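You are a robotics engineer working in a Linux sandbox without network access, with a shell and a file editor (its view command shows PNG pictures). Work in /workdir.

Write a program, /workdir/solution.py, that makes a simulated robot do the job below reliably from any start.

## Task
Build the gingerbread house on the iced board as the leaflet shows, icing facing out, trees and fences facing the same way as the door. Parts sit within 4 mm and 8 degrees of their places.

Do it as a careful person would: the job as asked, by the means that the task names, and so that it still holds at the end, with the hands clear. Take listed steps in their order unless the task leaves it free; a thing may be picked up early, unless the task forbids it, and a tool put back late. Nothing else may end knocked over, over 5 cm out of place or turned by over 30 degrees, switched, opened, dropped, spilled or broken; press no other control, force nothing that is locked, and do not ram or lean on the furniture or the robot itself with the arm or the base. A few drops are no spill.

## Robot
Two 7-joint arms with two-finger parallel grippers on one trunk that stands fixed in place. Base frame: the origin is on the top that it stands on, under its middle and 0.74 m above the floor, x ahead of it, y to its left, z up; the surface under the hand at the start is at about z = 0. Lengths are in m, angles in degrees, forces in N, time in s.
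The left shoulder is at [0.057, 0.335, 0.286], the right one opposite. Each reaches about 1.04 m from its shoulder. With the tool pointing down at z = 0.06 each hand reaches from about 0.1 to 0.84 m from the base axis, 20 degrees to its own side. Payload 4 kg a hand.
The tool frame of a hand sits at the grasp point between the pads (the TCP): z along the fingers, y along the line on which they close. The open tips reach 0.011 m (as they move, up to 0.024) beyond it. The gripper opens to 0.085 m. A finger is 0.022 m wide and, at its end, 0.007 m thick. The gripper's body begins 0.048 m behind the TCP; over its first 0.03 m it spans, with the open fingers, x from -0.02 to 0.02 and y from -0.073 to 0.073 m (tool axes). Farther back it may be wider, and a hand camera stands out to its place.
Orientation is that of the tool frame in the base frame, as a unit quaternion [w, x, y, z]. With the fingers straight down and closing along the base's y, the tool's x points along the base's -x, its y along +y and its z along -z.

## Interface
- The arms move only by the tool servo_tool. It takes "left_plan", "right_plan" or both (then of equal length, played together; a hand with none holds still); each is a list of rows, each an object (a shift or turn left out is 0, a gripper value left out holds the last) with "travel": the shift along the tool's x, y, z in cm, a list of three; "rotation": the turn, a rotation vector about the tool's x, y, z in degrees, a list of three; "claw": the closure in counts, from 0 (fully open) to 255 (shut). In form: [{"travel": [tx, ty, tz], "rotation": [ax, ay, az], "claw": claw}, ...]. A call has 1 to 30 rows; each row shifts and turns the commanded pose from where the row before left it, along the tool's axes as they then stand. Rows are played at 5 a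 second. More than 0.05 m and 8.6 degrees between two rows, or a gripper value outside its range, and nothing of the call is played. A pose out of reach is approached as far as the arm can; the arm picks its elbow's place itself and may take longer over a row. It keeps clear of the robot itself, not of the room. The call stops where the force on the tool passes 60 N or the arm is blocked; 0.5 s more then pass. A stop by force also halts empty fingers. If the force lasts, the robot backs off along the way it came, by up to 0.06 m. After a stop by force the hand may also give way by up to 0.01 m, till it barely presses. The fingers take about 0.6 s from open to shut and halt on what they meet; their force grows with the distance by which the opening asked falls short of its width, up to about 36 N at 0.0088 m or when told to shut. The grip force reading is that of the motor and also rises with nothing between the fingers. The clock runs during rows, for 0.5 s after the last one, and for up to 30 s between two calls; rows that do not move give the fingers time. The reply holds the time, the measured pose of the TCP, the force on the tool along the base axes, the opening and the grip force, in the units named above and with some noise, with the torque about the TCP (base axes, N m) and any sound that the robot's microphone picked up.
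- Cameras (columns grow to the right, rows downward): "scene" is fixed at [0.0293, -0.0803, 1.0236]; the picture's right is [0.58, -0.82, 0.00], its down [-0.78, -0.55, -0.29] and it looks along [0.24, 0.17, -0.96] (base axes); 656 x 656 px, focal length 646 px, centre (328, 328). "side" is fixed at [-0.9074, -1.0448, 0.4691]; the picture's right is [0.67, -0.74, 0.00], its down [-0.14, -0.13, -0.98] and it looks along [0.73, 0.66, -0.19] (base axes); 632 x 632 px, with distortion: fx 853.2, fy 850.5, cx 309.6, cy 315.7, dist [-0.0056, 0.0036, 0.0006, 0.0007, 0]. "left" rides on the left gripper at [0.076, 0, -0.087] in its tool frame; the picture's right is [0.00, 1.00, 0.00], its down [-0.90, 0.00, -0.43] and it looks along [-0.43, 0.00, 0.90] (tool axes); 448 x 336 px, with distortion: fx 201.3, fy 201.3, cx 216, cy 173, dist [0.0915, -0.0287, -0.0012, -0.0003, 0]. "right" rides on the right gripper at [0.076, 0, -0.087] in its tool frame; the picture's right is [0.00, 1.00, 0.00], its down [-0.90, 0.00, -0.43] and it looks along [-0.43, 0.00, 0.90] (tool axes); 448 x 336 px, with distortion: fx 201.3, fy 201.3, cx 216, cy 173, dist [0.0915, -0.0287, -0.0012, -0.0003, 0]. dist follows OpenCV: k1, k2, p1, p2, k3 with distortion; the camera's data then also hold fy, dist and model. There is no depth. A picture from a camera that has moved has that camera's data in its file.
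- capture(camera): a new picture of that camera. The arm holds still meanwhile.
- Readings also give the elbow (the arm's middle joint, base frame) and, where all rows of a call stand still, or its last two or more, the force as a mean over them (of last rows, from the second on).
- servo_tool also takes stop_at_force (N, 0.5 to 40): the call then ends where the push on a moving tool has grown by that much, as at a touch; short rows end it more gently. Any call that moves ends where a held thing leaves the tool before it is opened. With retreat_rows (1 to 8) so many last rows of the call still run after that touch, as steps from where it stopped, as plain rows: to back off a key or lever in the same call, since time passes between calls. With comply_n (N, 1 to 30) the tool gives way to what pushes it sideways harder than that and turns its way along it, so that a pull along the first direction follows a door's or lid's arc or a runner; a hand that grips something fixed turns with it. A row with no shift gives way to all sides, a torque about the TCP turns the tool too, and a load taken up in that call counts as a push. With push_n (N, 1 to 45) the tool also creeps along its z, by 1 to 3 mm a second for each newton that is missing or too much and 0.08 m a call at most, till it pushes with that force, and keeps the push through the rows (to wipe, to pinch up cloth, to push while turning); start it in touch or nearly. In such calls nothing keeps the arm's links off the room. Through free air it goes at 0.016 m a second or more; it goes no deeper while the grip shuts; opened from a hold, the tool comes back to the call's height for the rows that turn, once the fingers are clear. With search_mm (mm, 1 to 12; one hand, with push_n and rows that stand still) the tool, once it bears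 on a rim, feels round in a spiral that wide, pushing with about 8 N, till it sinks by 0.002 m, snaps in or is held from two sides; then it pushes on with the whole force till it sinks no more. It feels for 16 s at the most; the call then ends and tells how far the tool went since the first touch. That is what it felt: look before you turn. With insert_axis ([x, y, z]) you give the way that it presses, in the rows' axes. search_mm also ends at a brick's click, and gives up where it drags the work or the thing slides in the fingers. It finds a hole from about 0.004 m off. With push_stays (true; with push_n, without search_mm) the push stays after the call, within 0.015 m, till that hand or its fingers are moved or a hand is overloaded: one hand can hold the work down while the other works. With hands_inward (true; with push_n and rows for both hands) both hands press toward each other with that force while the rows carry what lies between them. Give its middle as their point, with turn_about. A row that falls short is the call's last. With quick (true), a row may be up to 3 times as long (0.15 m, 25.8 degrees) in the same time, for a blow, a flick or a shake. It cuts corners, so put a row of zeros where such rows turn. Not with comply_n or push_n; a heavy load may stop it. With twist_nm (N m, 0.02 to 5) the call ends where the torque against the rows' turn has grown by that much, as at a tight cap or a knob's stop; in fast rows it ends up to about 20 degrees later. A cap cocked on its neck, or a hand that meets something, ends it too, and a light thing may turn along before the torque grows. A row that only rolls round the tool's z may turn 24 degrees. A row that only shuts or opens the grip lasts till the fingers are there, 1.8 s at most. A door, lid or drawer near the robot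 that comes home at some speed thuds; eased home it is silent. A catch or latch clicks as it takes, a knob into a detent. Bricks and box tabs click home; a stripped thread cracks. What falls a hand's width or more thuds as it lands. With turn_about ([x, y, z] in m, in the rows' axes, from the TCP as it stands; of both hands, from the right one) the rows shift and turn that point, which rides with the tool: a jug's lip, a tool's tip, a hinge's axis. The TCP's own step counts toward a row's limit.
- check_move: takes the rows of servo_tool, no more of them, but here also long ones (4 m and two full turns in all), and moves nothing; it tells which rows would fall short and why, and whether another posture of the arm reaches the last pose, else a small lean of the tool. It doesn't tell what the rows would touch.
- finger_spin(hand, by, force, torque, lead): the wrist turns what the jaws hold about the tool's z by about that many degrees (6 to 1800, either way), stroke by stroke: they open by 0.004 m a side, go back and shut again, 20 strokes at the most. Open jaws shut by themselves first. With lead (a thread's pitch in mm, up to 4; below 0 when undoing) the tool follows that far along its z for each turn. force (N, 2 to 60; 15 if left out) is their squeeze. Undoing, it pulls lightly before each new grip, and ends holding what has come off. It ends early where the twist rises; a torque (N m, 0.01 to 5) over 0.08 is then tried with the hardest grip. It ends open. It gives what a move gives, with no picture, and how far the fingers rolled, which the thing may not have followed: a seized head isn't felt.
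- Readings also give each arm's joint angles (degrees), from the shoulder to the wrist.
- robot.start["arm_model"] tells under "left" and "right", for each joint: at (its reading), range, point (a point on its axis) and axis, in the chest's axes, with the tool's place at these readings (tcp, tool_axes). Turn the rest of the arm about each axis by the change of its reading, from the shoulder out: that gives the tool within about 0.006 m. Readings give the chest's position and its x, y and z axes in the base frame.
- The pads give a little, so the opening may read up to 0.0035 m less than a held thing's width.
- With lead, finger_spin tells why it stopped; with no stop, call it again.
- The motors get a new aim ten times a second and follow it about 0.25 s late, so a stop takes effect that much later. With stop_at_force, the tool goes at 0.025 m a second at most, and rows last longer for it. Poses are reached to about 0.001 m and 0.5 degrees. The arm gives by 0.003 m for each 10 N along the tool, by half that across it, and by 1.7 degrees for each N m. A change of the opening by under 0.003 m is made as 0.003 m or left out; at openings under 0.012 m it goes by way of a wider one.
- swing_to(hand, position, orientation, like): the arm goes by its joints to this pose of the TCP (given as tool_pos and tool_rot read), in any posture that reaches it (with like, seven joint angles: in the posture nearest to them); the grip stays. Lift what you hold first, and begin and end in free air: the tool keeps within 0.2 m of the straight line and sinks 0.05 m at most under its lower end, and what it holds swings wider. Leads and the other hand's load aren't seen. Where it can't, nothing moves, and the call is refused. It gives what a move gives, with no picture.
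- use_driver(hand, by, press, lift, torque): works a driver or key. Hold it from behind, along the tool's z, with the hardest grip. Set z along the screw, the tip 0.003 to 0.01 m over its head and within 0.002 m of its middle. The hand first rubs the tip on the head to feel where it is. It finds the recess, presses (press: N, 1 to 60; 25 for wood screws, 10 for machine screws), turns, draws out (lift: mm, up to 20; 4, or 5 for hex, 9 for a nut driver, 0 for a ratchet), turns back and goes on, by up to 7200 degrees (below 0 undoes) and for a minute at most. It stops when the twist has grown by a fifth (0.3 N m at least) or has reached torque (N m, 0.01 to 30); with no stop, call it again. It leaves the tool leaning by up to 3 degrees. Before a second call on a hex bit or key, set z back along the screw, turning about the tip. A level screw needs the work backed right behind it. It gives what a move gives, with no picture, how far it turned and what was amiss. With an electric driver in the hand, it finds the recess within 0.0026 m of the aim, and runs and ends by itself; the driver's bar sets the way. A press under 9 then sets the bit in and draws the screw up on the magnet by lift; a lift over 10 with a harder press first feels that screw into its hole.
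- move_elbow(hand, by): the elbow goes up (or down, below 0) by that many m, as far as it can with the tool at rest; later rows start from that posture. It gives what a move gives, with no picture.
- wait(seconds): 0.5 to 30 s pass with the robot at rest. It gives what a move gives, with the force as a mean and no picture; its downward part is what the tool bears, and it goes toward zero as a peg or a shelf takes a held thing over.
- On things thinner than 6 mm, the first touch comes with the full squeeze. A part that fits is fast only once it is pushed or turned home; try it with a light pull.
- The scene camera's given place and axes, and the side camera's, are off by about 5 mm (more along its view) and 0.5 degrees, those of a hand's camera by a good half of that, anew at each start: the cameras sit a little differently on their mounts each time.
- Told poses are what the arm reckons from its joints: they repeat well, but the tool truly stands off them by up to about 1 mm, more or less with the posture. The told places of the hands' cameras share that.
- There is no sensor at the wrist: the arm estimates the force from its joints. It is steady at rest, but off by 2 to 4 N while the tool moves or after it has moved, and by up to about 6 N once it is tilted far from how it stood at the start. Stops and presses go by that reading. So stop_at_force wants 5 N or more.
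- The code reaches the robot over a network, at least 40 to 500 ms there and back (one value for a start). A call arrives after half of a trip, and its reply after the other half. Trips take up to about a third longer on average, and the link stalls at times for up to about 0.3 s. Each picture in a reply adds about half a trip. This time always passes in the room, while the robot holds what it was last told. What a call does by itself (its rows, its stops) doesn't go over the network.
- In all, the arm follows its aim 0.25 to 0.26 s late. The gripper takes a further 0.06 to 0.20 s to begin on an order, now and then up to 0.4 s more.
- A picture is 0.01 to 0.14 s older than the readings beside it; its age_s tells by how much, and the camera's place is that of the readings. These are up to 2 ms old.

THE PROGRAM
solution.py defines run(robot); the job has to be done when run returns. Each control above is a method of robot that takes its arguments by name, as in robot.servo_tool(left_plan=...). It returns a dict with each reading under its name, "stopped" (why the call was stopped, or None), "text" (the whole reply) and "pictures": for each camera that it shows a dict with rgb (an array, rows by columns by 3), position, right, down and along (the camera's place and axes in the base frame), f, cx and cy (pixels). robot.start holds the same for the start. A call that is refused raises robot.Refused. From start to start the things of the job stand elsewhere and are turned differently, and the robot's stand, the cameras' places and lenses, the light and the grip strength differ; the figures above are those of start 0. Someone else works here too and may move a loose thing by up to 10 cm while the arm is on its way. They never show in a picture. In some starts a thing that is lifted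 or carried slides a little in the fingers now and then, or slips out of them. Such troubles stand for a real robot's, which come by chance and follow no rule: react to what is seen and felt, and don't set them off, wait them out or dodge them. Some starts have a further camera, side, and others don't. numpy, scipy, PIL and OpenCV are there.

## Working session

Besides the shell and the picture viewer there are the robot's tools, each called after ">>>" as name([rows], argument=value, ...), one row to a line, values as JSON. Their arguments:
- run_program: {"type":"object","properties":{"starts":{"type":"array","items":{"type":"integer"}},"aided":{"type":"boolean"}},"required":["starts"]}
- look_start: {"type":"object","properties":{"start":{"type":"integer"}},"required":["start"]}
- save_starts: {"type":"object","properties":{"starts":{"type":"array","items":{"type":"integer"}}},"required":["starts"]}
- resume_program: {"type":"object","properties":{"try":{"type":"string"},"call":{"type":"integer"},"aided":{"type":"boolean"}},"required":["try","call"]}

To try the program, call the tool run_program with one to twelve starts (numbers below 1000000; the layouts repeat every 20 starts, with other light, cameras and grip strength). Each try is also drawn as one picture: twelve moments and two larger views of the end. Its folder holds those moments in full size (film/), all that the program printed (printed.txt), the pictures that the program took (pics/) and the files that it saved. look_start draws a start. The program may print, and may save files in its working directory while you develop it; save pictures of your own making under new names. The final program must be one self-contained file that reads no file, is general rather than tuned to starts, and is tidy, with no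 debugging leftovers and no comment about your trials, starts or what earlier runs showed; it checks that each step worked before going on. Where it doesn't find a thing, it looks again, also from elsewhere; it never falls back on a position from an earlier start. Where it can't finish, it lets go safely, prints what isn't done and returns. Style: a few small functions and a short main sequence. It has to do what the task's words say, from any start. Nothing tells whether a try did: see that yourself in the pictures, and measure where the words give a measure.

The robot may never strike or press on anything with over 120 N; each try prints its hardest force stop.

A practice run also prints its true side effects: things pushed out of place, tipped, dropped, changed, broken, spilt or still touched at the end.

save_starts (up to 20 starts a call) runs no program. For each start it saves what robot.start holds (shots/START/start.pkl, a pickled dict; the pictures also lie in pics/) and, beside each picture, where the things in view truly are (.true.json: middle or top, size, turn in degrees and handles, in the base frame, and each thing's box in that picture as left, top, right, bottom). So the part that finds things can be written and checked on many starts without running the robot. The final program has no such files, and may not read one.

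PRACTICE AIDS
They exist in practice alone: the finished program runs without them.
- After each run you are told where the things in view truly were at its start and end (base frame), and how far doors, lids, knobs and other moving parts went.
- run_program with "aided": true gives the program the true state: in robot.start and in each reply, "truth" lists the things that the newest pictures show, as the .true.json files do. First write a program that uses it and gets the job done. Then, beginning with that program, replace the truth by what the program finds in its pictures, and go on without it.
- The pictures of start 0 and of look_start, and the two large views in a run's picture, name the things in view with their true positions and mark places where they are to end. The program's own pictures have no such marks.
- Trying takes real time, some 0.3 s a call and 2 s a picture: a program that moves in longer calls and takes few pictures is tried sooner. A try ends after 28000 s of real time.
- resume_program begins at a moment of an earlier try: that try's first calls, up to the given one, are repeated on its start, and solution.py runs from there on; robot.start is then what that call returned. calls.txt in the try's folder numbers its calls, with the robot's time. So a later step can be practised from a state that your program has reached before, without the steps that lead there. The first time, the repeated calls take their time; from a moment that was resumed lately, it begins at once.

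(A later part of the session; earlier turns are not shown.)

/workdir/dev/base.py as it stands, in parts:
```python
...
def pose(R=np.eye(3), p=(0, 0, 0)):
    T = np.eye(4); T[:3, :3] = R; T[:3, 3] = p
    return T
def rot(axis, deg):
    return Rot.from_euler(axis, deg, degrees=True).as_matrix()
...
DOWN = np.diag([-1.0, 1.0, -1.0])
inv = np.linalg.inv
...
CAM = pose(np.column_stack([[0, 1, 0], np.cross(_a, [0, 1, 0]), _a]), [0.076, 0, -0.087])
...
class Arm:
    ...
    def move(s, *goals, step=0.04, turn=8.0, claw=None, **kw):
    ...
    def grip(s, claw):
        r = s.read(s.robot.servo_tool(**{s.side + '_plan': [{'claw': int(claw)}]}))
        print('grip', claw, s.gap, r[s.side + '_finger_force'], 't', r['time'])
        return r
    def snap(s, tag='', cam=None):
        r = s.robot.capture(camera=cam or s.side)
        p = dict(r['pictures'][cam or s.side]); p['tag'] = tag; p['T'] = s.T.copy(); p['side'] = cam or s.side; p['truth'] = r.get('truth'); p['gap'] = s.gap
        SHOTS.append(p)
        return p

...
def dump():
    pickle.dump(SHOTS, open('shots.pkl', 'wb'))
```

```bash
cd /workdir; ls runs/003_start0 runs/003_start0/pics | head -50; head -c 1500 runs/003_start0/printed.txt; cat > dev/mont.py <<'EOF'
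import pickle,cv2,numpy as np,sys
def mont(ims,out,cols=3,sc=1.0):
    ims=[cv2.resize(np.ascontiguousarray(i[:,:,::-1]),None,fx=sc,fy=sc,interpolation=cv2.INTER_CUBIC) for i in ims]
    h=max(i.shape[0] for i in ims); w=max(i.shape[1] for i in ims)
    rows=(len(ims)+cols-1)//cols
    M=np.zeros((rows*h,cols*w,3),np.uint8)
    for k,i in enumerate(ims):
        M[k//cols*h:k//cols*h+i.shape[0],k%cols*w:k%cols*w+i.shape[1]]=i
    cv2.imwrite(out,M)
EOF
cd dev; python3 -c "
from mont import *
S=pickle.load(open('../runs/003_start0/shots.pkl','rb'))
o=[0,1,2,3,7,6,5,4,8,9]
ims=[S[i]['rgb'][::-1,::-1][40:300,90:370] for i in o]
mont(ims[:6],'../v/a.png',3,2.0);mont(ims[6:],'../v/b.png',2,2.6)
"
```

```text
runs/003_start0:
calls.txt
film
film.png
pics
printed.txt
shots.pkl
solution.py

runs/003_start0/pics:
000_left.json
000_left.png
000_right.json
000_right.png
000_scene.json
000_scene.png
000_side.json
000_side.png
004_right.json
004_right.png
007_right.json
007_right.png
009_right.json
009_right.png
011_right.json
011_right.png
013_right.json
013_right.png
016_right.json
016_right.png
018_right.json
018_right.png
020_right.json
020_right.png
022_right.json
022_right.png
025_right.json
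025_right.png
['Refused', 'start']
left t=1.9 err [0.2 0.1 0.3] [ 0.23 -0.23  0.  ] q [-90.9  17.7 -90.6 106.   18.2  74.8 175.5] F [-0.2 -2.4 -2.2] gap 0.0853 []
time: 1.9
left_tool_pos: [0.3498, 0.4201, 0.2997]
left_tool_rot: [0.002, 0.0, 1.0, -0.002]
left_wrist_force: [-0.2, -2.4, -2.2]
left_ft_torque: [0.18, -0.07, 0.02]
left_finger_gap: 0.0853
left_finger_force: 0.0
left_joint angles: [-90.9, 17.7, -90.6, 106.0, 18.2, 74.8, 175.5]
left_elbow: [0.0461, 0.452, 0.689]
right_tool_pos: [0.5362, -0.0858, 0.2878]
right_tool_rot: [0.0, 0.001, 1.0, 0.0]
right_wrist_force: [-0.4, 0.5, -0.1]
right_ft_torque: [-0.08, -0.06, 0.02]
right_finger_gap: 0.0853
right_finger_force: 0.0
right_joint angles: [11.2, 35.6, -31.3, 65.2, 17.8, 83.7, 140.4]
right_elbow: [0.2991, -0.2889, 0.63]
left joints allow a turn about the tool's z of: [60.0, -360.0]
chest position: [-0.0, 0.0001, 0.2858]
chest axes: [[1.0, 0.0, 0.0], [0.0, 1.0, 0.0], [0.0, 0.0, 1.0]]
{'stopped': None, 'time': 1.9, 'left_tool_pos': [0.3498, 0.4201, 0.2997], 'left_tool_rot': [0.002, 0.0, 1.0, -0.002], 'left_wrist_force': [-0.2, -2.4, -2.2], 'left_ft_torque': [0.18, -0.07, 0.02], 'left_finger_gap': 0.0853, 'left_finger_force': 0.0, 'left_joint angles': [-90.9, 17.7, -90.6, 106.0, 18.2, 74.8, 175.5], 'left_elbow': [0.0461, 0.452, 0.689], 'right_tool_pos': [0.5362, -0.0858, 0.2878], 'right_tool_rot': [0.0, 0.001, 1.0, 0.0], 'right_wrist_force': [-0.4, 0.5, -0.1], 'right_ft_torque': [-0.08, -0.06, 0.02], 'right_finger_gap': 0.0853, 'right_finger
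```

View /workdir/v/a.png

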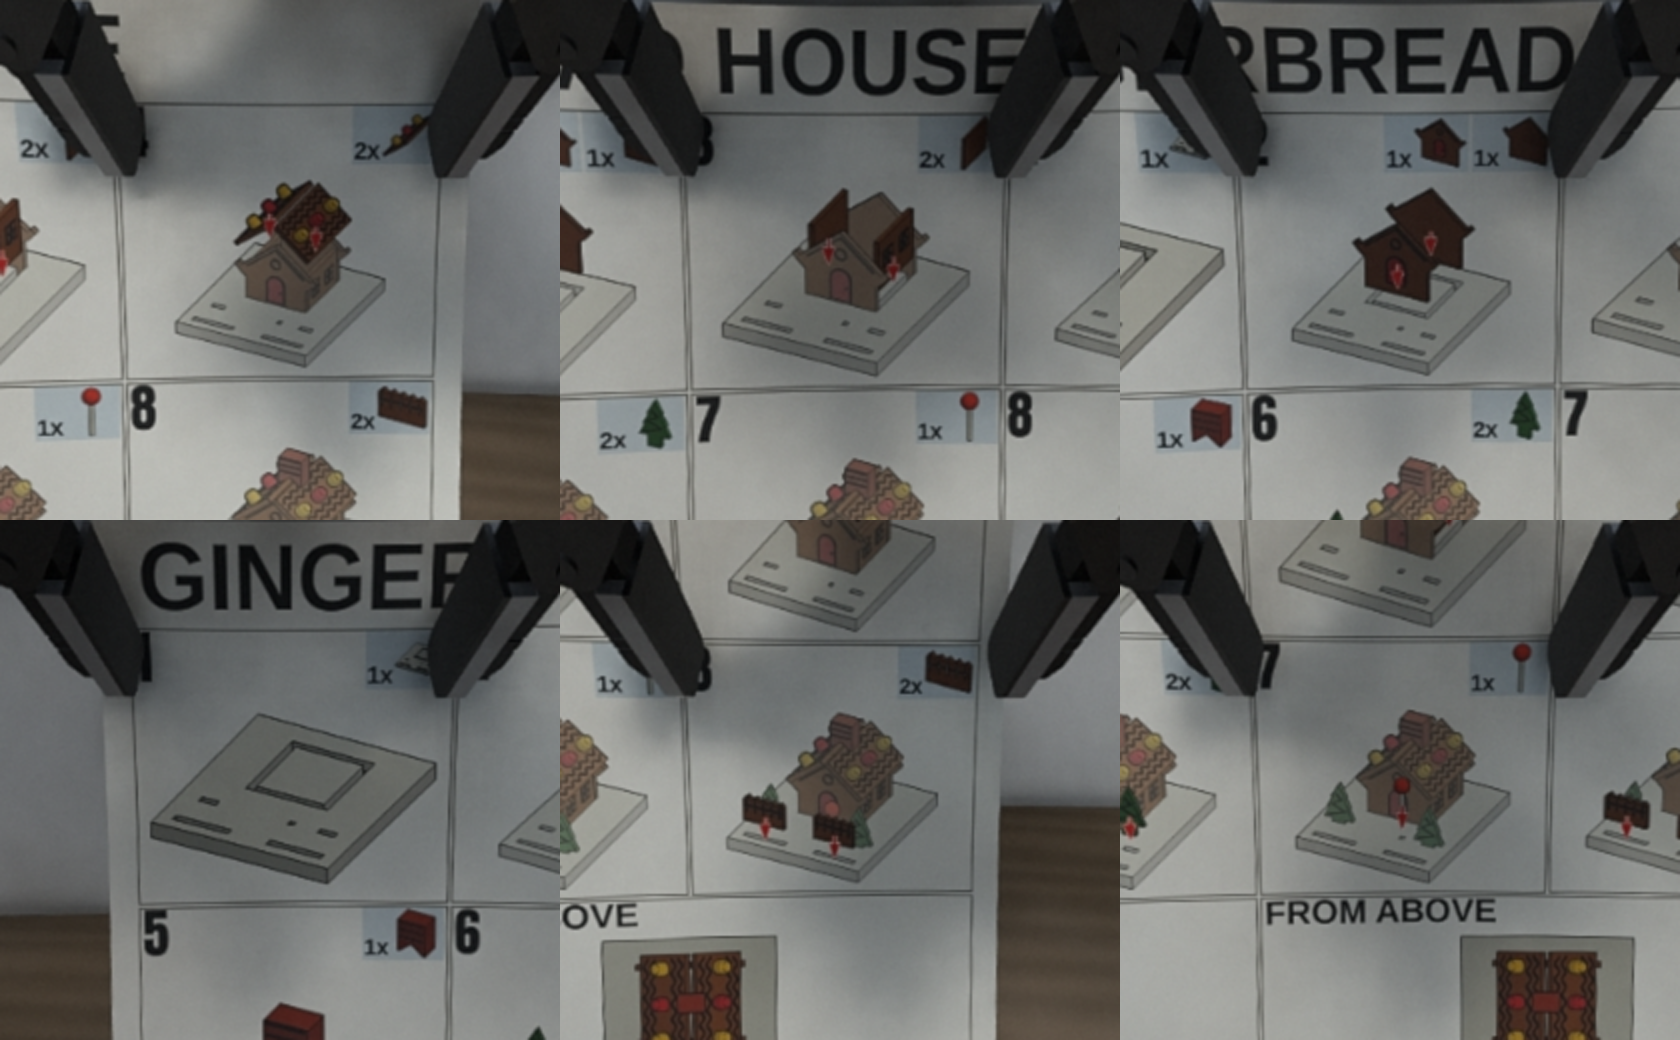

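View /workdir/v/b.png

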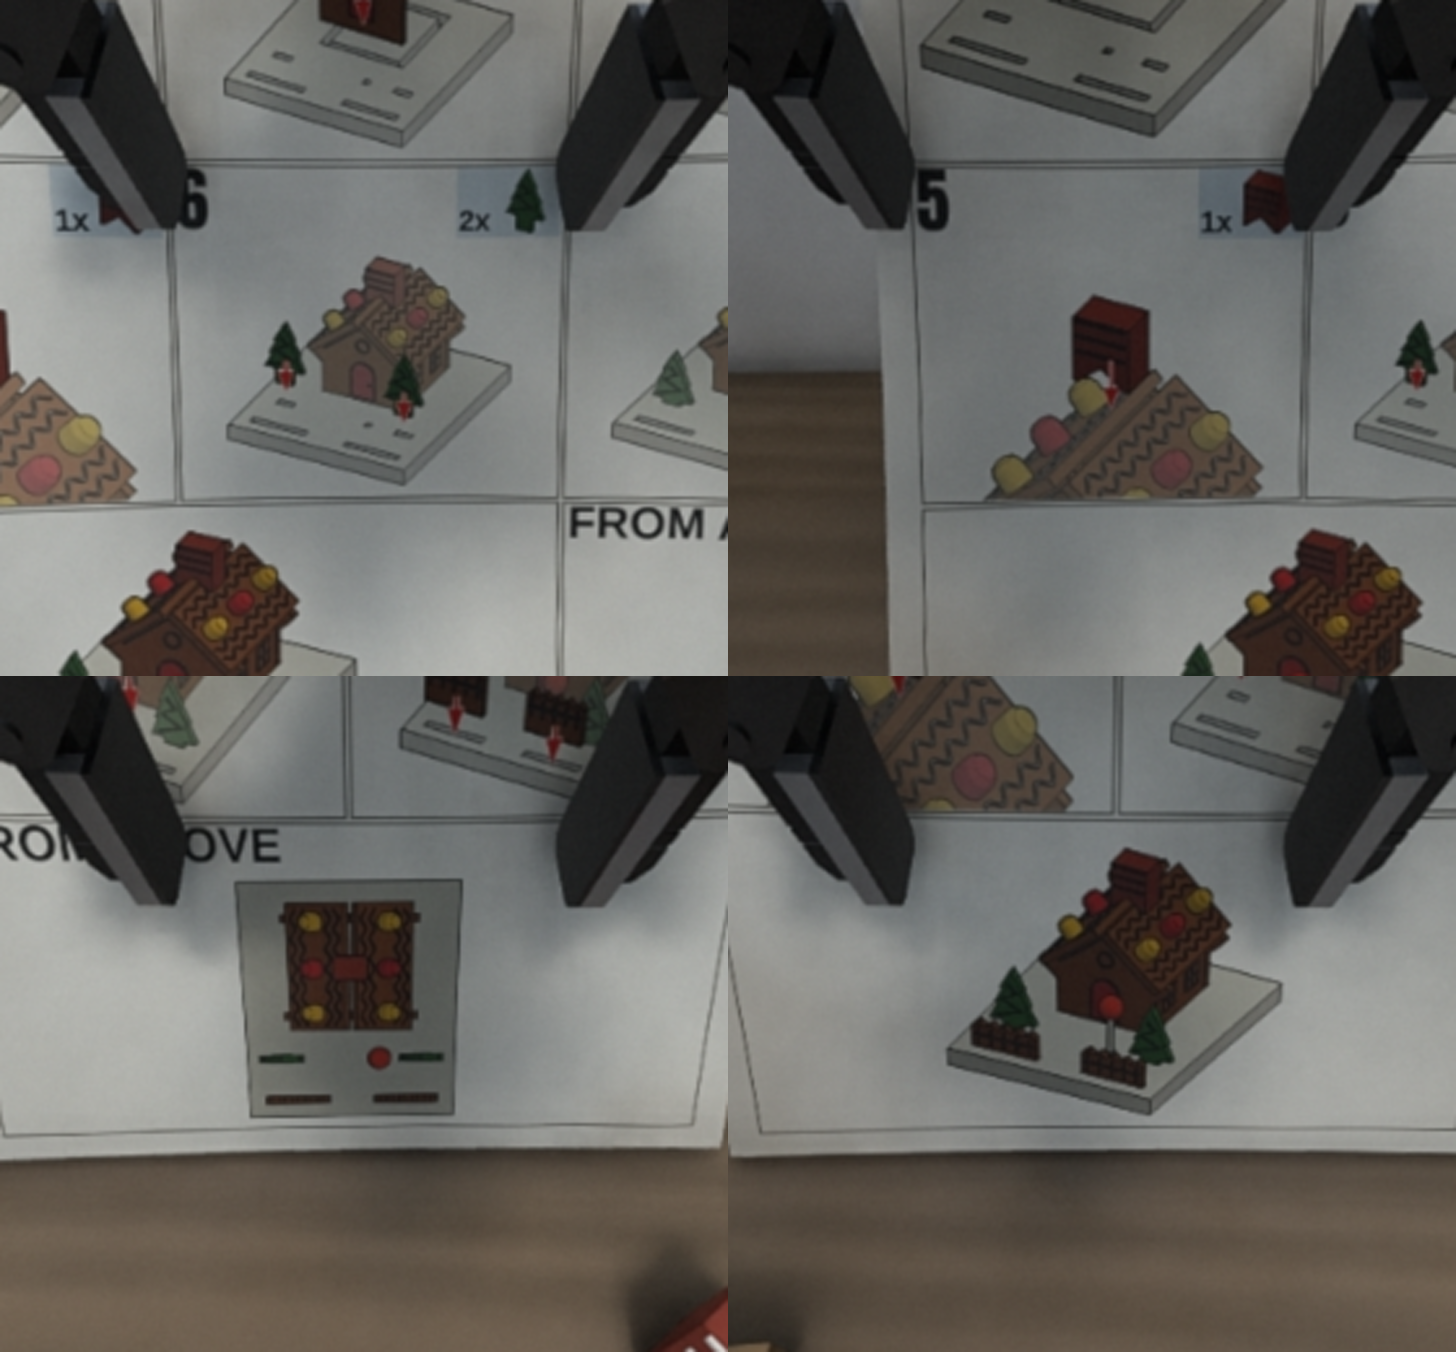

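```bash
cd /workdir/dev && cat > e2.py <<'EOF'
def orb(A, t, dist, az, tilt, tag):
    """camera looks toward azimuth az, tilt from vertical"""
    a = np.array([np.sin(np.radians(tilt)) * np.cos(np.radians(az)), np.sin(np.radians(tilt)) * np.sin(np.radians(az)), -np.cos(np.radians(tilt))])
    h = np.array([np.cos(np.radians(az)), np.sin(np.radians(az)), 0])
    r = np.cross([0, 0, 1], h)
    T = pose(np.column_stack([r, np.cross(a, r), a]), np.array(t) - a * dist) @ inv(CAM)
    A.move(T); A.move(T)
    A.snap(tag)
def up(A, z=0.25):
    T = A.T.copy(); T[2, 3] = max(z, T[2, 3]); A.move(T)
def run(robot):
    L, R = Arm(robot, 'left'), Arm(robot, 'right')
    R.move(pose(DOWN, [0.40, -0.35, 0.30]))
    b = [0.346, 0.009, 0.018]
    L.move(pose(DOWN, [0.40, 0.1, 0.30]))
    for az, ti, d in ((0, 0, .25), (0, 25, .2), (-45, 25, .22), (-90, 25, .22), (-135, 20, .22), (-90, 0, .2), (-45, 5, .18), (0, 40, .2), (40, 25, .22), (80, 20, .22)):
        orb(L, b, d, az, ti, 'board')
    L.move(pose(DOWN, [0.40, 0.25, 0.25]))
    for t in ([0.467, 0.25, 0.065], [0.458, 0.39, 0.065]):
        for az, ti, d in ((0, 25, .17), (0, 50, .17), (0, 62, .2), (-40, 45, .19), (-80, 20, .18), (40, 45, .19)):
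            orb(L, t, d, az, ti, 'gable')
    for t in ([0.399, 0.386, 0.04], [0.407, 0.246, 0.04]):
        for az, ti, d in ((0, 50, .17), (0, 65, .18)):
            orb(L, t, d, az, ti, 'wall')
    up(L)
    for az, ti, d in ((0, 0, .16), (0, 25, .16), (-60, 45, .16), (-90, 55, .17), (-130, 45, .16)):
        orb(L, [0.193, 0.206, 0.01], d, az, ti, 'slab')
    up(L)
    L.move(pose(DOWN, [0.40, 0.4, 0.30]))
    for c in (0, 100, 180, 220, 235, 255, 0):
        L.grip(c); L.snap('fing')
    R.move(pose(DOWN, [0.40, -0.1, 0.30]))
    for az, ti, d in ((0, 0, .25), (0, 25, .2), (45, 25, .22), (90, 25, .22), (135, 20, .22), (90, 0, .2), (45, 5, .18), (0, 40, .2), (-40, 25, .22), (-80, 20, .22)):
        orb(R, b, d, az, ti, 'board')
    R.move(pose(DOWN, [0.38, -0.2, 0.25]))
    for t in ([0.387, -0.238, 0.045], [0.311, -0.26, 0.03]):
        for az, ti, d in ((-25, 25, .16), (-25, 50, .16), (-25, 63, .16), (20, 45, .17), (65, 20, .17)):
            orb(R, t, d, az, ti, 'tree')
    up(R)
    for az, ti, d in ((0, 25, .16), (30, 35, .18), (80, 35, .16), (110, 50, .15), (120, 62, .16)):
        orb(R, [0.487, -0.165, 0.02], d, az, ti, 'chim')
    up(R)
    for az, ti, d in ((0, 0, .16), (0, 25, .15), (60, 35, .15), (90, 45, .15)):
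        orb(R, [0.184, -0.1, 0.008], d, az, ti, 'lolly')
    up(R)
    R.move(pose(DOWN, [0.38, -0.1, 0.15]))
    for c in (0, 100, 180, 220, 235, 255, 0):
        R.grip(c); R.snap('fing')
    dump()
EOF
cat base.py e2.py > ../solution.py
```

```text
(no output)
```

>>> run_program(starts=[0])

```text
start 0: the program ran to its end; ended at 192 s after 220 calls; force stops 0; side effects: none; picture: runs/004_start0/film.png
truly, at the start (base frame, m): iced board middle [0.346, 0.009, 0.009], turned -93.0 degrees; door gable middle [0.467, 0.25, 0.059], turned -86.0 degrees; window gable middle [0.458, 0.39, 0.059], turned -86.0 degrees; gingerbread wall middle [0.399, 0.386, 0.038], turned -86.0 degrees; biscuit tree middle [0.42, -0.17, 0.041], turned -115.0 degrees; biscuit fence middle [0.353, -0.169, 0.025], turned -115.0 degrees; gingerbread wall middle [0.407, 0.246, 0.038], turned -86.0 degrees; biscuit tree middle [0.387, -0.238, 0.041], turned -115.0 degrees; biscuit fence middle [0.311, -0.26, 0.025], turned -115.0 degrees; red lollipop middle [0.184, -0.1, 0.008], turned 176.0 degrees; roof slab middle [0.218, 0.361, 0.012], turned -126.0 degrees; roof slab middle [0.193, 0.206, 0.012], turned -164.0 degrees; biscuit chimney middle [0.487, -0.165, 0.019], turned -147.0 degrees; gingerbread leaflet middle [0.629, 0.02, 0.133], turned -90.0 degrees; biscuit rack middle [0.433, 0.318, 0.009], turned -86.0 degrees; biscuit rack middle [0.359, -0.227, 0.009], turned -115.0 degrees
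truly, at the end (base frame, m): iced board middle [0.346, 0.009, 0.009], turned -93.0 degrees; door gable middle [0.467, 0.25, 0.059], turned -86.0 degrees; window gable middle [0.458, 0.39, 0.059], turned -86.0 degrees; gingerbread wall middle [0.399, 0.386, 0.038], turned -86.0 degrees; biscuit tree middle [0.42, -0.17, 0.041], turned -115.0 degrees; biscuit fence middle [0.353, -0.169, 0.025], turned -115.0 degrees; gingerbread wall middle [0.407, 0.246, 0.038], turned -86.0 degrees; biscuit tree middle [0.387, -0.238, 0.041], turned -115.0 degrees; biscuit fence middle [0.311, -0.26, 0.025], turned -115.0 degrees; red lollipop middle [0.184, -0.1, 0.008], turned 176.0 degrees; roof slab middle [0.218, 0.361, 0.012], turned -126.0 degrees; roof slab middle [0.193, 0.206, 0.012], turned -164.0 degrees; biscuit chimney middle [0.487, -0.165, 0.019], turned -147.0 degrees; biscuit rack middle [0.359, -0.227, 0.009], turned -115.0 degrees; gingerbread leaflet middle [0.629, 0.02, 0.133], turned -90.0 degrees; biscuit rack middle [0.433, 0.318, 0.009], turned -86.0 degrees
t=164.2 err [-0.   0.  -0.9] [ 0.21 -0.24  1.96] q [ -23.6   92.6 -109.5  106.2   87.5   99.7  175.5] F [ 0.8 -0.2  1.4] gap 0.0853 []
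right t=165.0 err [ 0.5 -0.3 -0.6] [ 0.01 -0.22  1.48] q [ -21.1   97.9 -116.2  106.2   91.3  107.7  175.6] F [ 1.4  0.1 -0.1] gap 0.0853 []
right t=165.8 err [-10.2   1.4  -5.6] [ 9.17 14.54 30.2 ] q [ -21.    97.9 -116.1  106.2   91.3  107.7  175.5] F [ 1.5 -0.3 -0.1] gap 0.0853 []
right t=166.5 err [-10.2   1.4  -5.7] [ 9.17 14.54 30.2 ] q [ -21.    97.9 -116.1  106.2   91.3  107.6  175.5] F [ 1.5 -0.3 -0.1] gap 0.0853 []
right t=167.3 err [-25.5   2.    9.3] [16.29 25.72 38.54] q [ -21.    97.9 -116.1  106.2   91.3  107.6  175.5] F [ 1.5 -0.3  0. ] gap 0.0853 []
right t=168.1 err [-25.5   1.9   9.2] [16.29 25.72 38.54] q [ -21.    97.9 -116.1  106.2   91.3  107.6  175.5] F [ 1.6 -0.3 -0.1] gap 0.0853 []
right t=169.8 err [-0.3  0.5 -0.1] [ 0. -0.  0.] q [ -17.1   80.  -127.6   92.5   76.4  116.8  175.4] F [ 0.1 -0.5 -0.4] gap 0.0853 []
right t=172.8 err [-0.   0.3 -0.3] [0.09 0.23 0.14] q [ -6.6  77.6 -85.8 119.4  56.   72.1  74.4] F [1.1 1.1 0.2] gap 0.0853 []
right t=173.5 err [ 0.1  0.4 -0.1] [-0.34 -0.13 -0.08] q [ -6.8  77.5 -85.9 119.9  56.4  71.6  74.1] F [1.4 0.7 0.6] gap 0.0853 []
right t=174.9 err [-0.7 -0.7 -0.4] [ 0.34 -0.2   0.  ] q [ 10.   60.1 -81.8 136.5  73.   63.5  39.8] F [ 1.5 -0.5 -0.5] gap 0.0853 []
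right t=175.7 err [0.1 0.4 0.9] [0.   0.15 0.  ] q [  9.6  60.5 -81.8 136.6  73.4  63.2  39.9] F [ 1.4 -0.6  0.4] gap 0.0853 []
right t=177.9 err [-2.2 -0.8 -0.5] [0.52 0.84 3.75] q [ 12.6  61.1 -86.  145.1  84.9  65.7  78.9] F [ 0.5 -1.8  0.5] gap 0.0853 []
right t=178.7 err [-2.5 -0.2 -0.2] [0.25 0.88 2.43] q [ 12.6  61.2 -86.  145.   84.9  65.7  80.2] F [ 0.7 -0.9 -0.4] gap 0.0853 []
right t=179.5 err [-11.2  -3.4   1.6] [ 7.11 10.19 30.29] q [ 11.7  61.4 -86.5 145.1  85.   65.4  82.1] F [ 1.4 -1.2  1.2] gap 0.0853 []
right t=180.2 err [-12.1  -4.1   2. ] [ 6.87 10.15 29.39] q [ 11.4  60.9 -86.  144.9  85.1  64.5  83.6] F [ 0.9 -0.5  0.4] gap 0.0853 []
right t=181.8 err [0.7 0.6 0.1] [-0.  0. -0.] q [  -6.7   47.6 -120.6  124.4   47.7   82.1  111. ] F [ 0.7  1.3 -1.8] gap 0.0853 []
right t=184.2 err [-0.4  0.7  0.7] [ 0.23 -0.11 -0.34] q [-10.6  56.2 -86.1 108.2  58.5  77.2  87.5] F [ 0.5 -1.1  0.8] gap 0.0853 []
grip 0 0.0853 0.0 t 184.9
grip 100 0.0524 0.1 t 186.2
grip 180 0.0252 0.1 t 187.2
grip 220 0.0112 0.1 t 188.2
grip 235 0.0064 0.1 t 189.2
grip 255 0.0 28.8 t 190.2
grip 0 0.0853 0.2 t 191.6
```

```bash
cd /workdir/dev; python3 -c "
from mont import *
S=pickle.load(open('../runs/004_start0/shots.pkl','rb'))
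for i,s in enumerate(S): print(i,s['tag'],s['side'],end='; ')
g=lambda l:[S[i]['rgb'][::-1,::-1] for i in l]
mont(g([0,1,3,5,10,11,12,14,17,23,26,28]),'../v/a.png',3,1.2)
mont(g([29,33,35,36,48,49,50,55,58,61,63,65]),'../v/b.png',3,1.2)
"
```

```text
0 board left; 1 board left; 2 board left; 3 board left; 4 board left; 5 board left; 6 board left; 7 board left; 8 board left; 9 board left; 10 gable left; 11 gable left; 12 gable left; 13 gable left; 14 gable left; 15 gable left; 16 gable left; 17 gable left; 18 gable left; 19 gable left; 20 gable left; 21 gable left; 22 wall left; 23 wall left; 24 wall left; 25 wall left; 26 slab left; 27 slab left; 28 slab left; 29 slab left; 30 slab left; 31 fing left; 32 fing left; 33 fing left; 34 fing left; 35 fing left; 36 fing left; 37 fing left; 38 board right; 39 board right; 40 board right; 41 board right; 42 board right; 43 board right; 44 board right; 45 board right; 46 board right; 47 board right; 48 tree right; 49 tree right; 50 tree right; 51 tree right; 52 tree right; 53 tree right; 54 tree right; 55 tree right; 56 tree right; 57 tree right; 58 chim right; 59 chim right; 60 chim right; 61 chim right; 62 chim right; 63 lolly right; 64 lolly right; 65 lolly right; 66 lolly right; 67 fing right; 68 fing right; 69 fing right; 70 fing right; 71 fing right; 72 fing right; 73 fing right; 
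```

View /workdir/v/a.png

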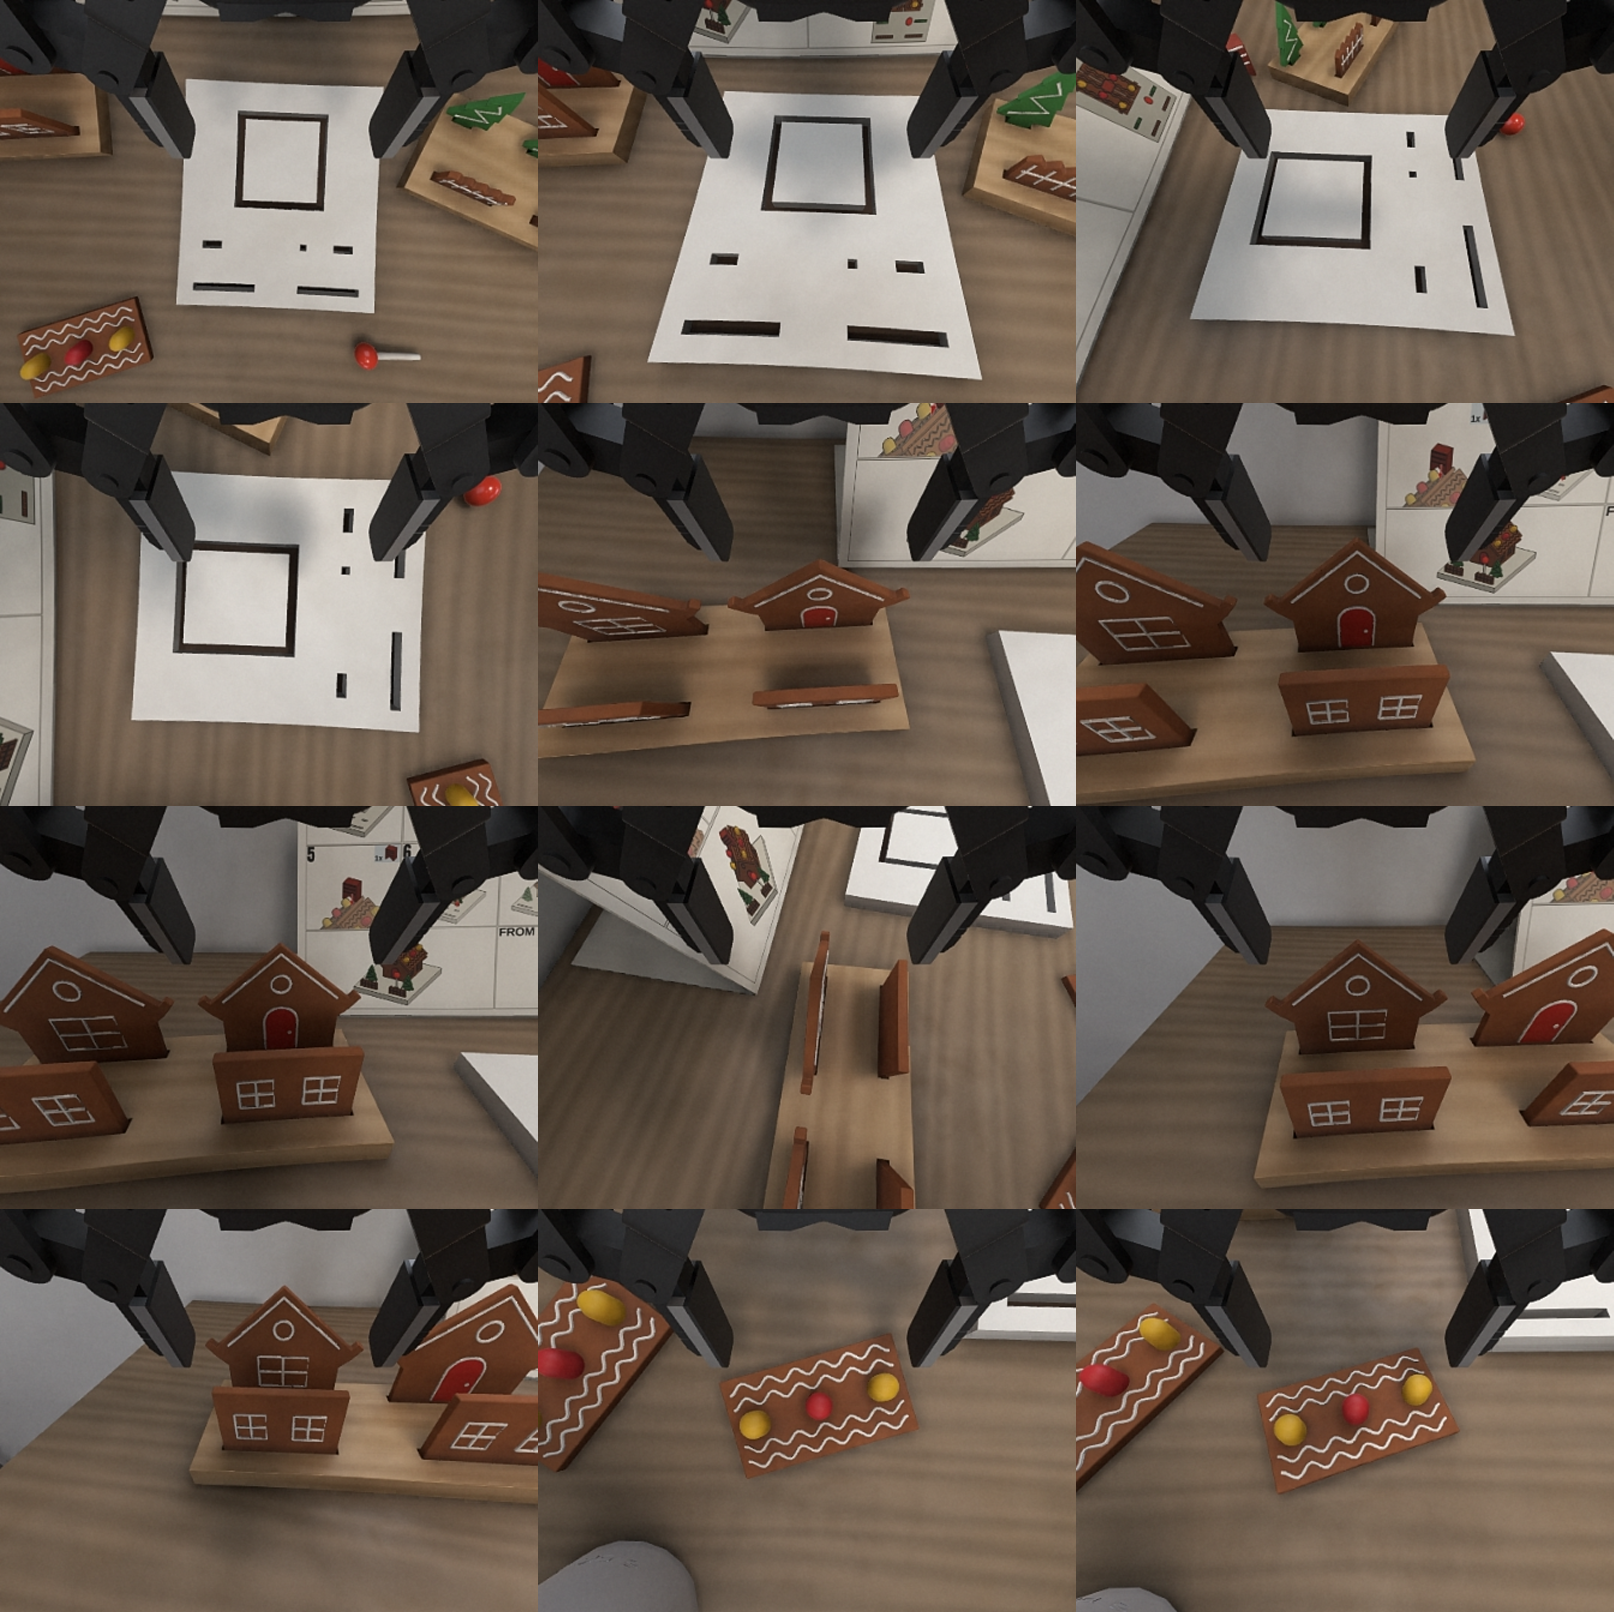

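View /workdir/v/b.png

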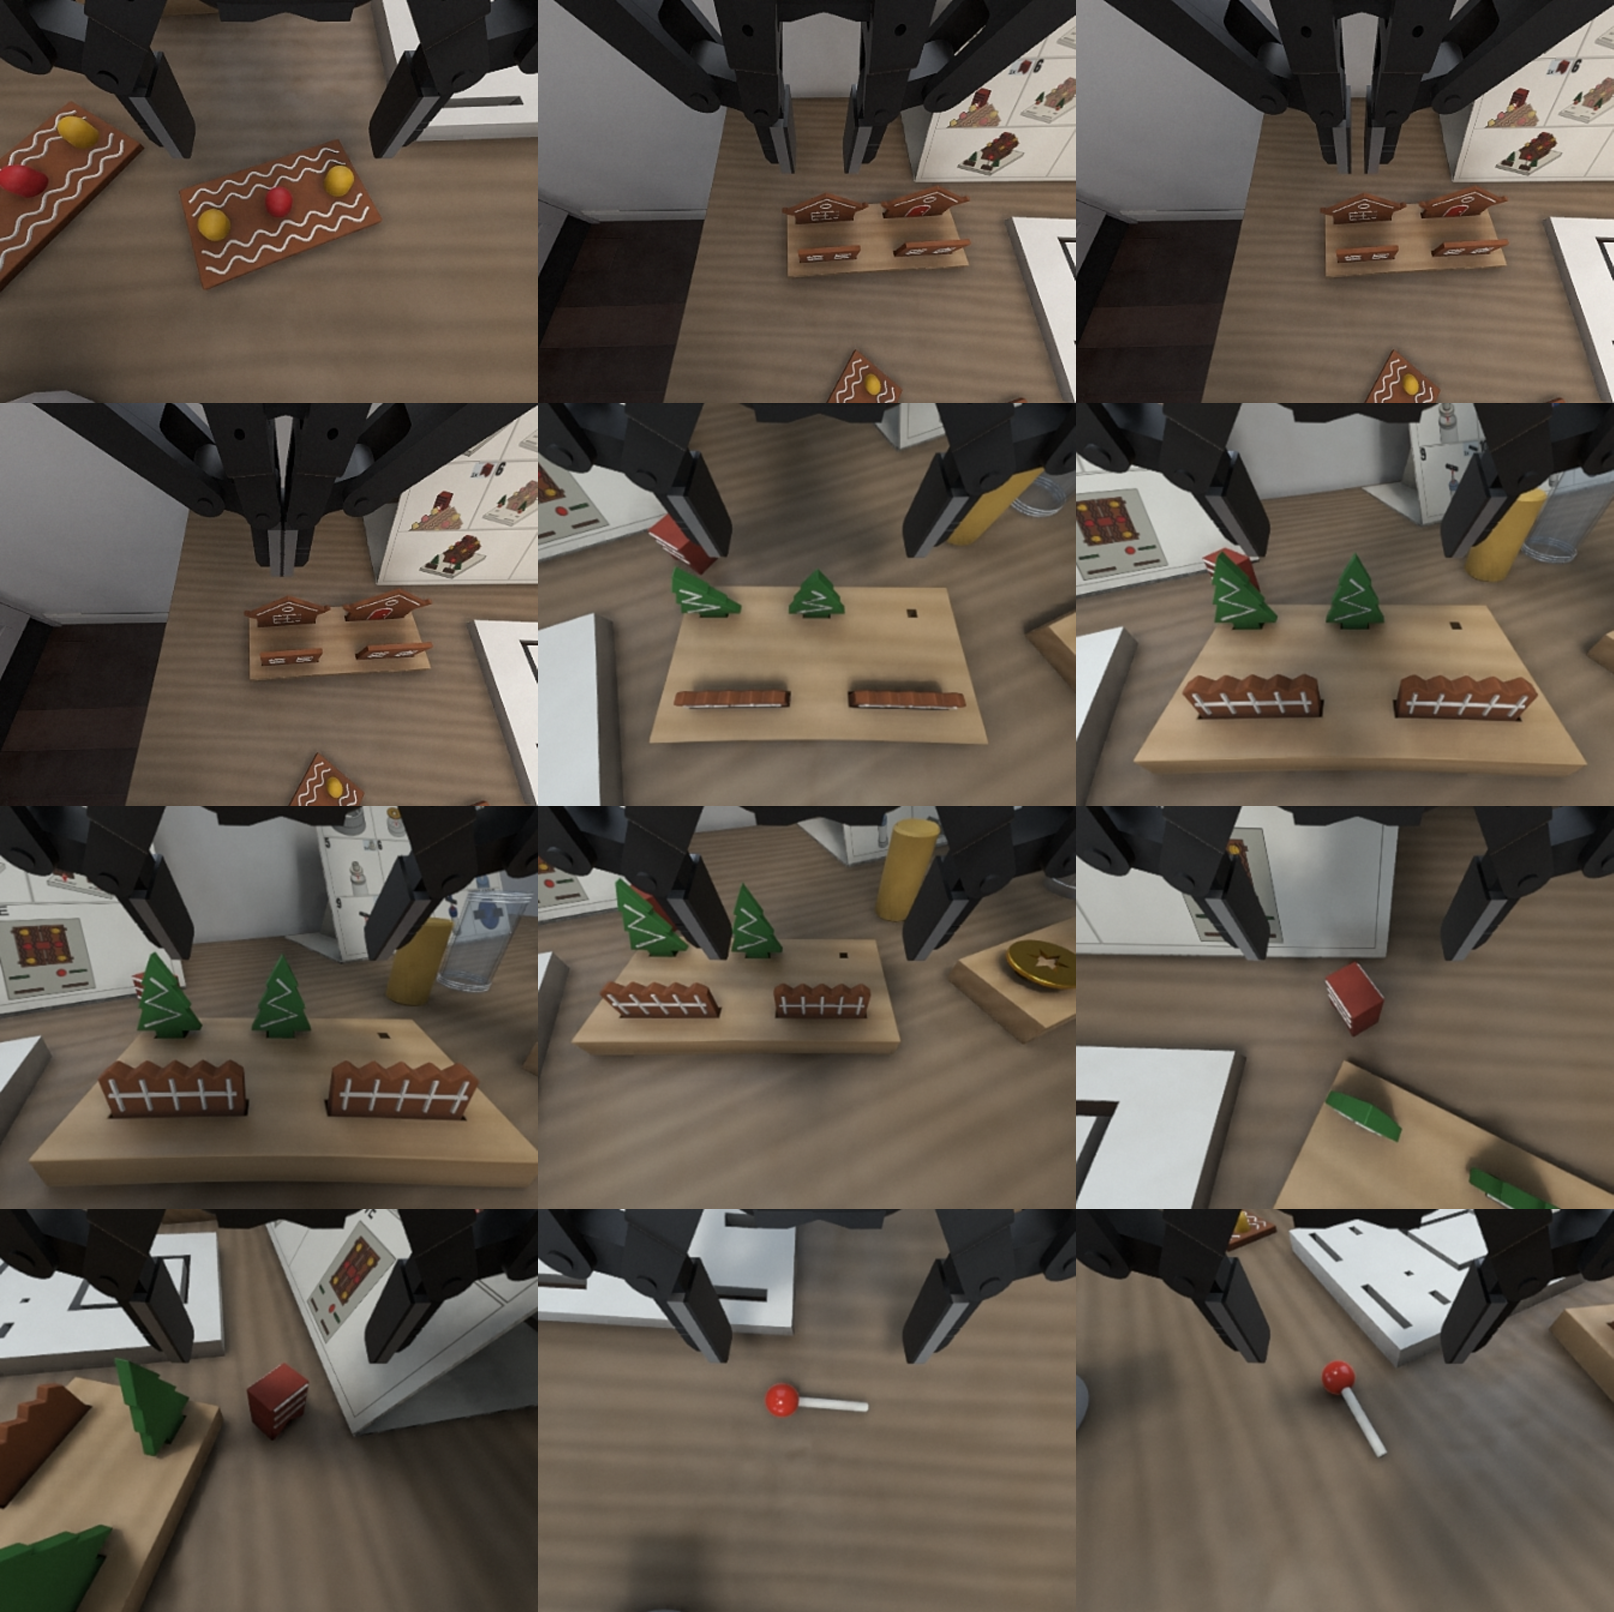

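```bash
cd /workdir/dev; cat > vis0.py <<'EOF'
from base import *
from scipy.optimize import least_squares
from scipy.ndimage import map_coordinates, gaussian_filter
from mont import mont
def se3(v): return pose(Rot.from_rotvec(v[3:6]).as_matrix(), v[:3])
def flat(x,y,z,yaw): return pose(rot('z',yaw),(x,y,z))
def told(s):
    U,_,V=np.linalg.svd(np.column_stack([s['right'],s['down'],s['along']]))
    return pose(U@V,s['position'])
def tf(T,P): return np.asarray(P)@T[:3,:3].T+T[:3,3]
def proj(s,C,P):
    Q=tf(inv(C),P); x,y=Q[...,0]/Q[...,2],Q[...,1]/Q[...,2]
    k1,k2,p1,p2,k3=s.get('dist',np.zeros(5)); r=x*x+y*y; g=1+r*(k1+r*(k2+r*k3))
    return np.stack([s['f']*(x*g+2*p1*x*y+p2*(r+2*x*x))+s['cx'],s.get('fy',s['f'])*(y*g+p1*(r+2*y*y)+2*p2*x*y)+s['cy']],-1)
def rect(s,C,T,xr,yr,res):
    X,Y=np.meshgrid(np.arange(xr[0],xr[1],res),np.arange(yr[1],yr[0],-res))
    uv=proj(s,C,tf(T,np.stack([X,Y,0*X],-1))).astype(np.float32)
    return cv2.remap(s['rgb'],uv[...,0],uv[...,1],cv2.INTER_CUBIC)
def box(cx,cy,w,h): return np.array([[cx-w/2,cy-h/2],[cx+w/2,cy-h/2],[cx+w/2,cy+h/2],[cx-w/2,cy+h/2]])
EOF
python3 -c "
from vis0 import *
S=pickle.load(open('../runs/004_start0/shots.pkl','rb'))
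E=[]
for s in S:
    e=inv(s['T']@CAM)@told(s); E.append(np.r_[e[:3,3]*1000,np.degrees(Rot.from_matrix(e[:3,:3]).as_rotvec())])
E=np.array(E); print(E.mean(0),E.std(0)); print(E[31:38].round(2))
print(np.array([np.degrees(Rot.from_matrix(told(S[31])[:3,:3].T@told(s)[:3,:3]).as_rotvec()) for s in S[31:38]]).round(3))
B=flat(.346,.009,.018,-93)
im=rect(S[0],told(S[0]),B,(-.11,.11),(-.12,.12),.00025).copy()
for k in range(-100,101,10):
    cv2.line(im,(440+4*k,0),(440+4*k,960),(0,200,0) if k%50 else (255,0,0),1)
for k in range(-110,111,10):
    cv2.line(im,(0,480+4*k),(880,480+4*k),(0,200,0) if k%50 else (255,0,0),1)
mont([im],'../v/a.png',1)
"
```

```text
[-0.37182683 -0.26350702 -0.26026303  0.04208221 -0.06033359  0.04773374] [0.30885313 0.36626792 0.4744971  0.05836175 0.05821366 0.04931642]
[[-0.31 -0.6  -0.72  0.01  0.06  0.03]
 [-0.41 -0.6  -0.72  0.01  0.05  0.03]
 [-0.41 -0.6  -0.72  0.01  0.05  0.03]
 [-0.41 -0.6  -0.72  0.01  0.06  0.03]
 [-0.41 -0.6  -0.72  0.01  0.06  0.03]
 [-0.41 -0.6  -0.72  0.01  0.06  0.03]
 [-0.31 -0.6  -0.72  0.01  0.05  0.02]]
[[ 0.     0.     0.   ]
 [-0.003 -0.003 -0.001]
 [-0.003 -0.007  0.001]
 [-0.003  0.     0.   ]
 [-0.003  0.     0.   ]
 [-0.003 -0.001  0.003]
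 [-0.005 -0.003 -0.004]]
```

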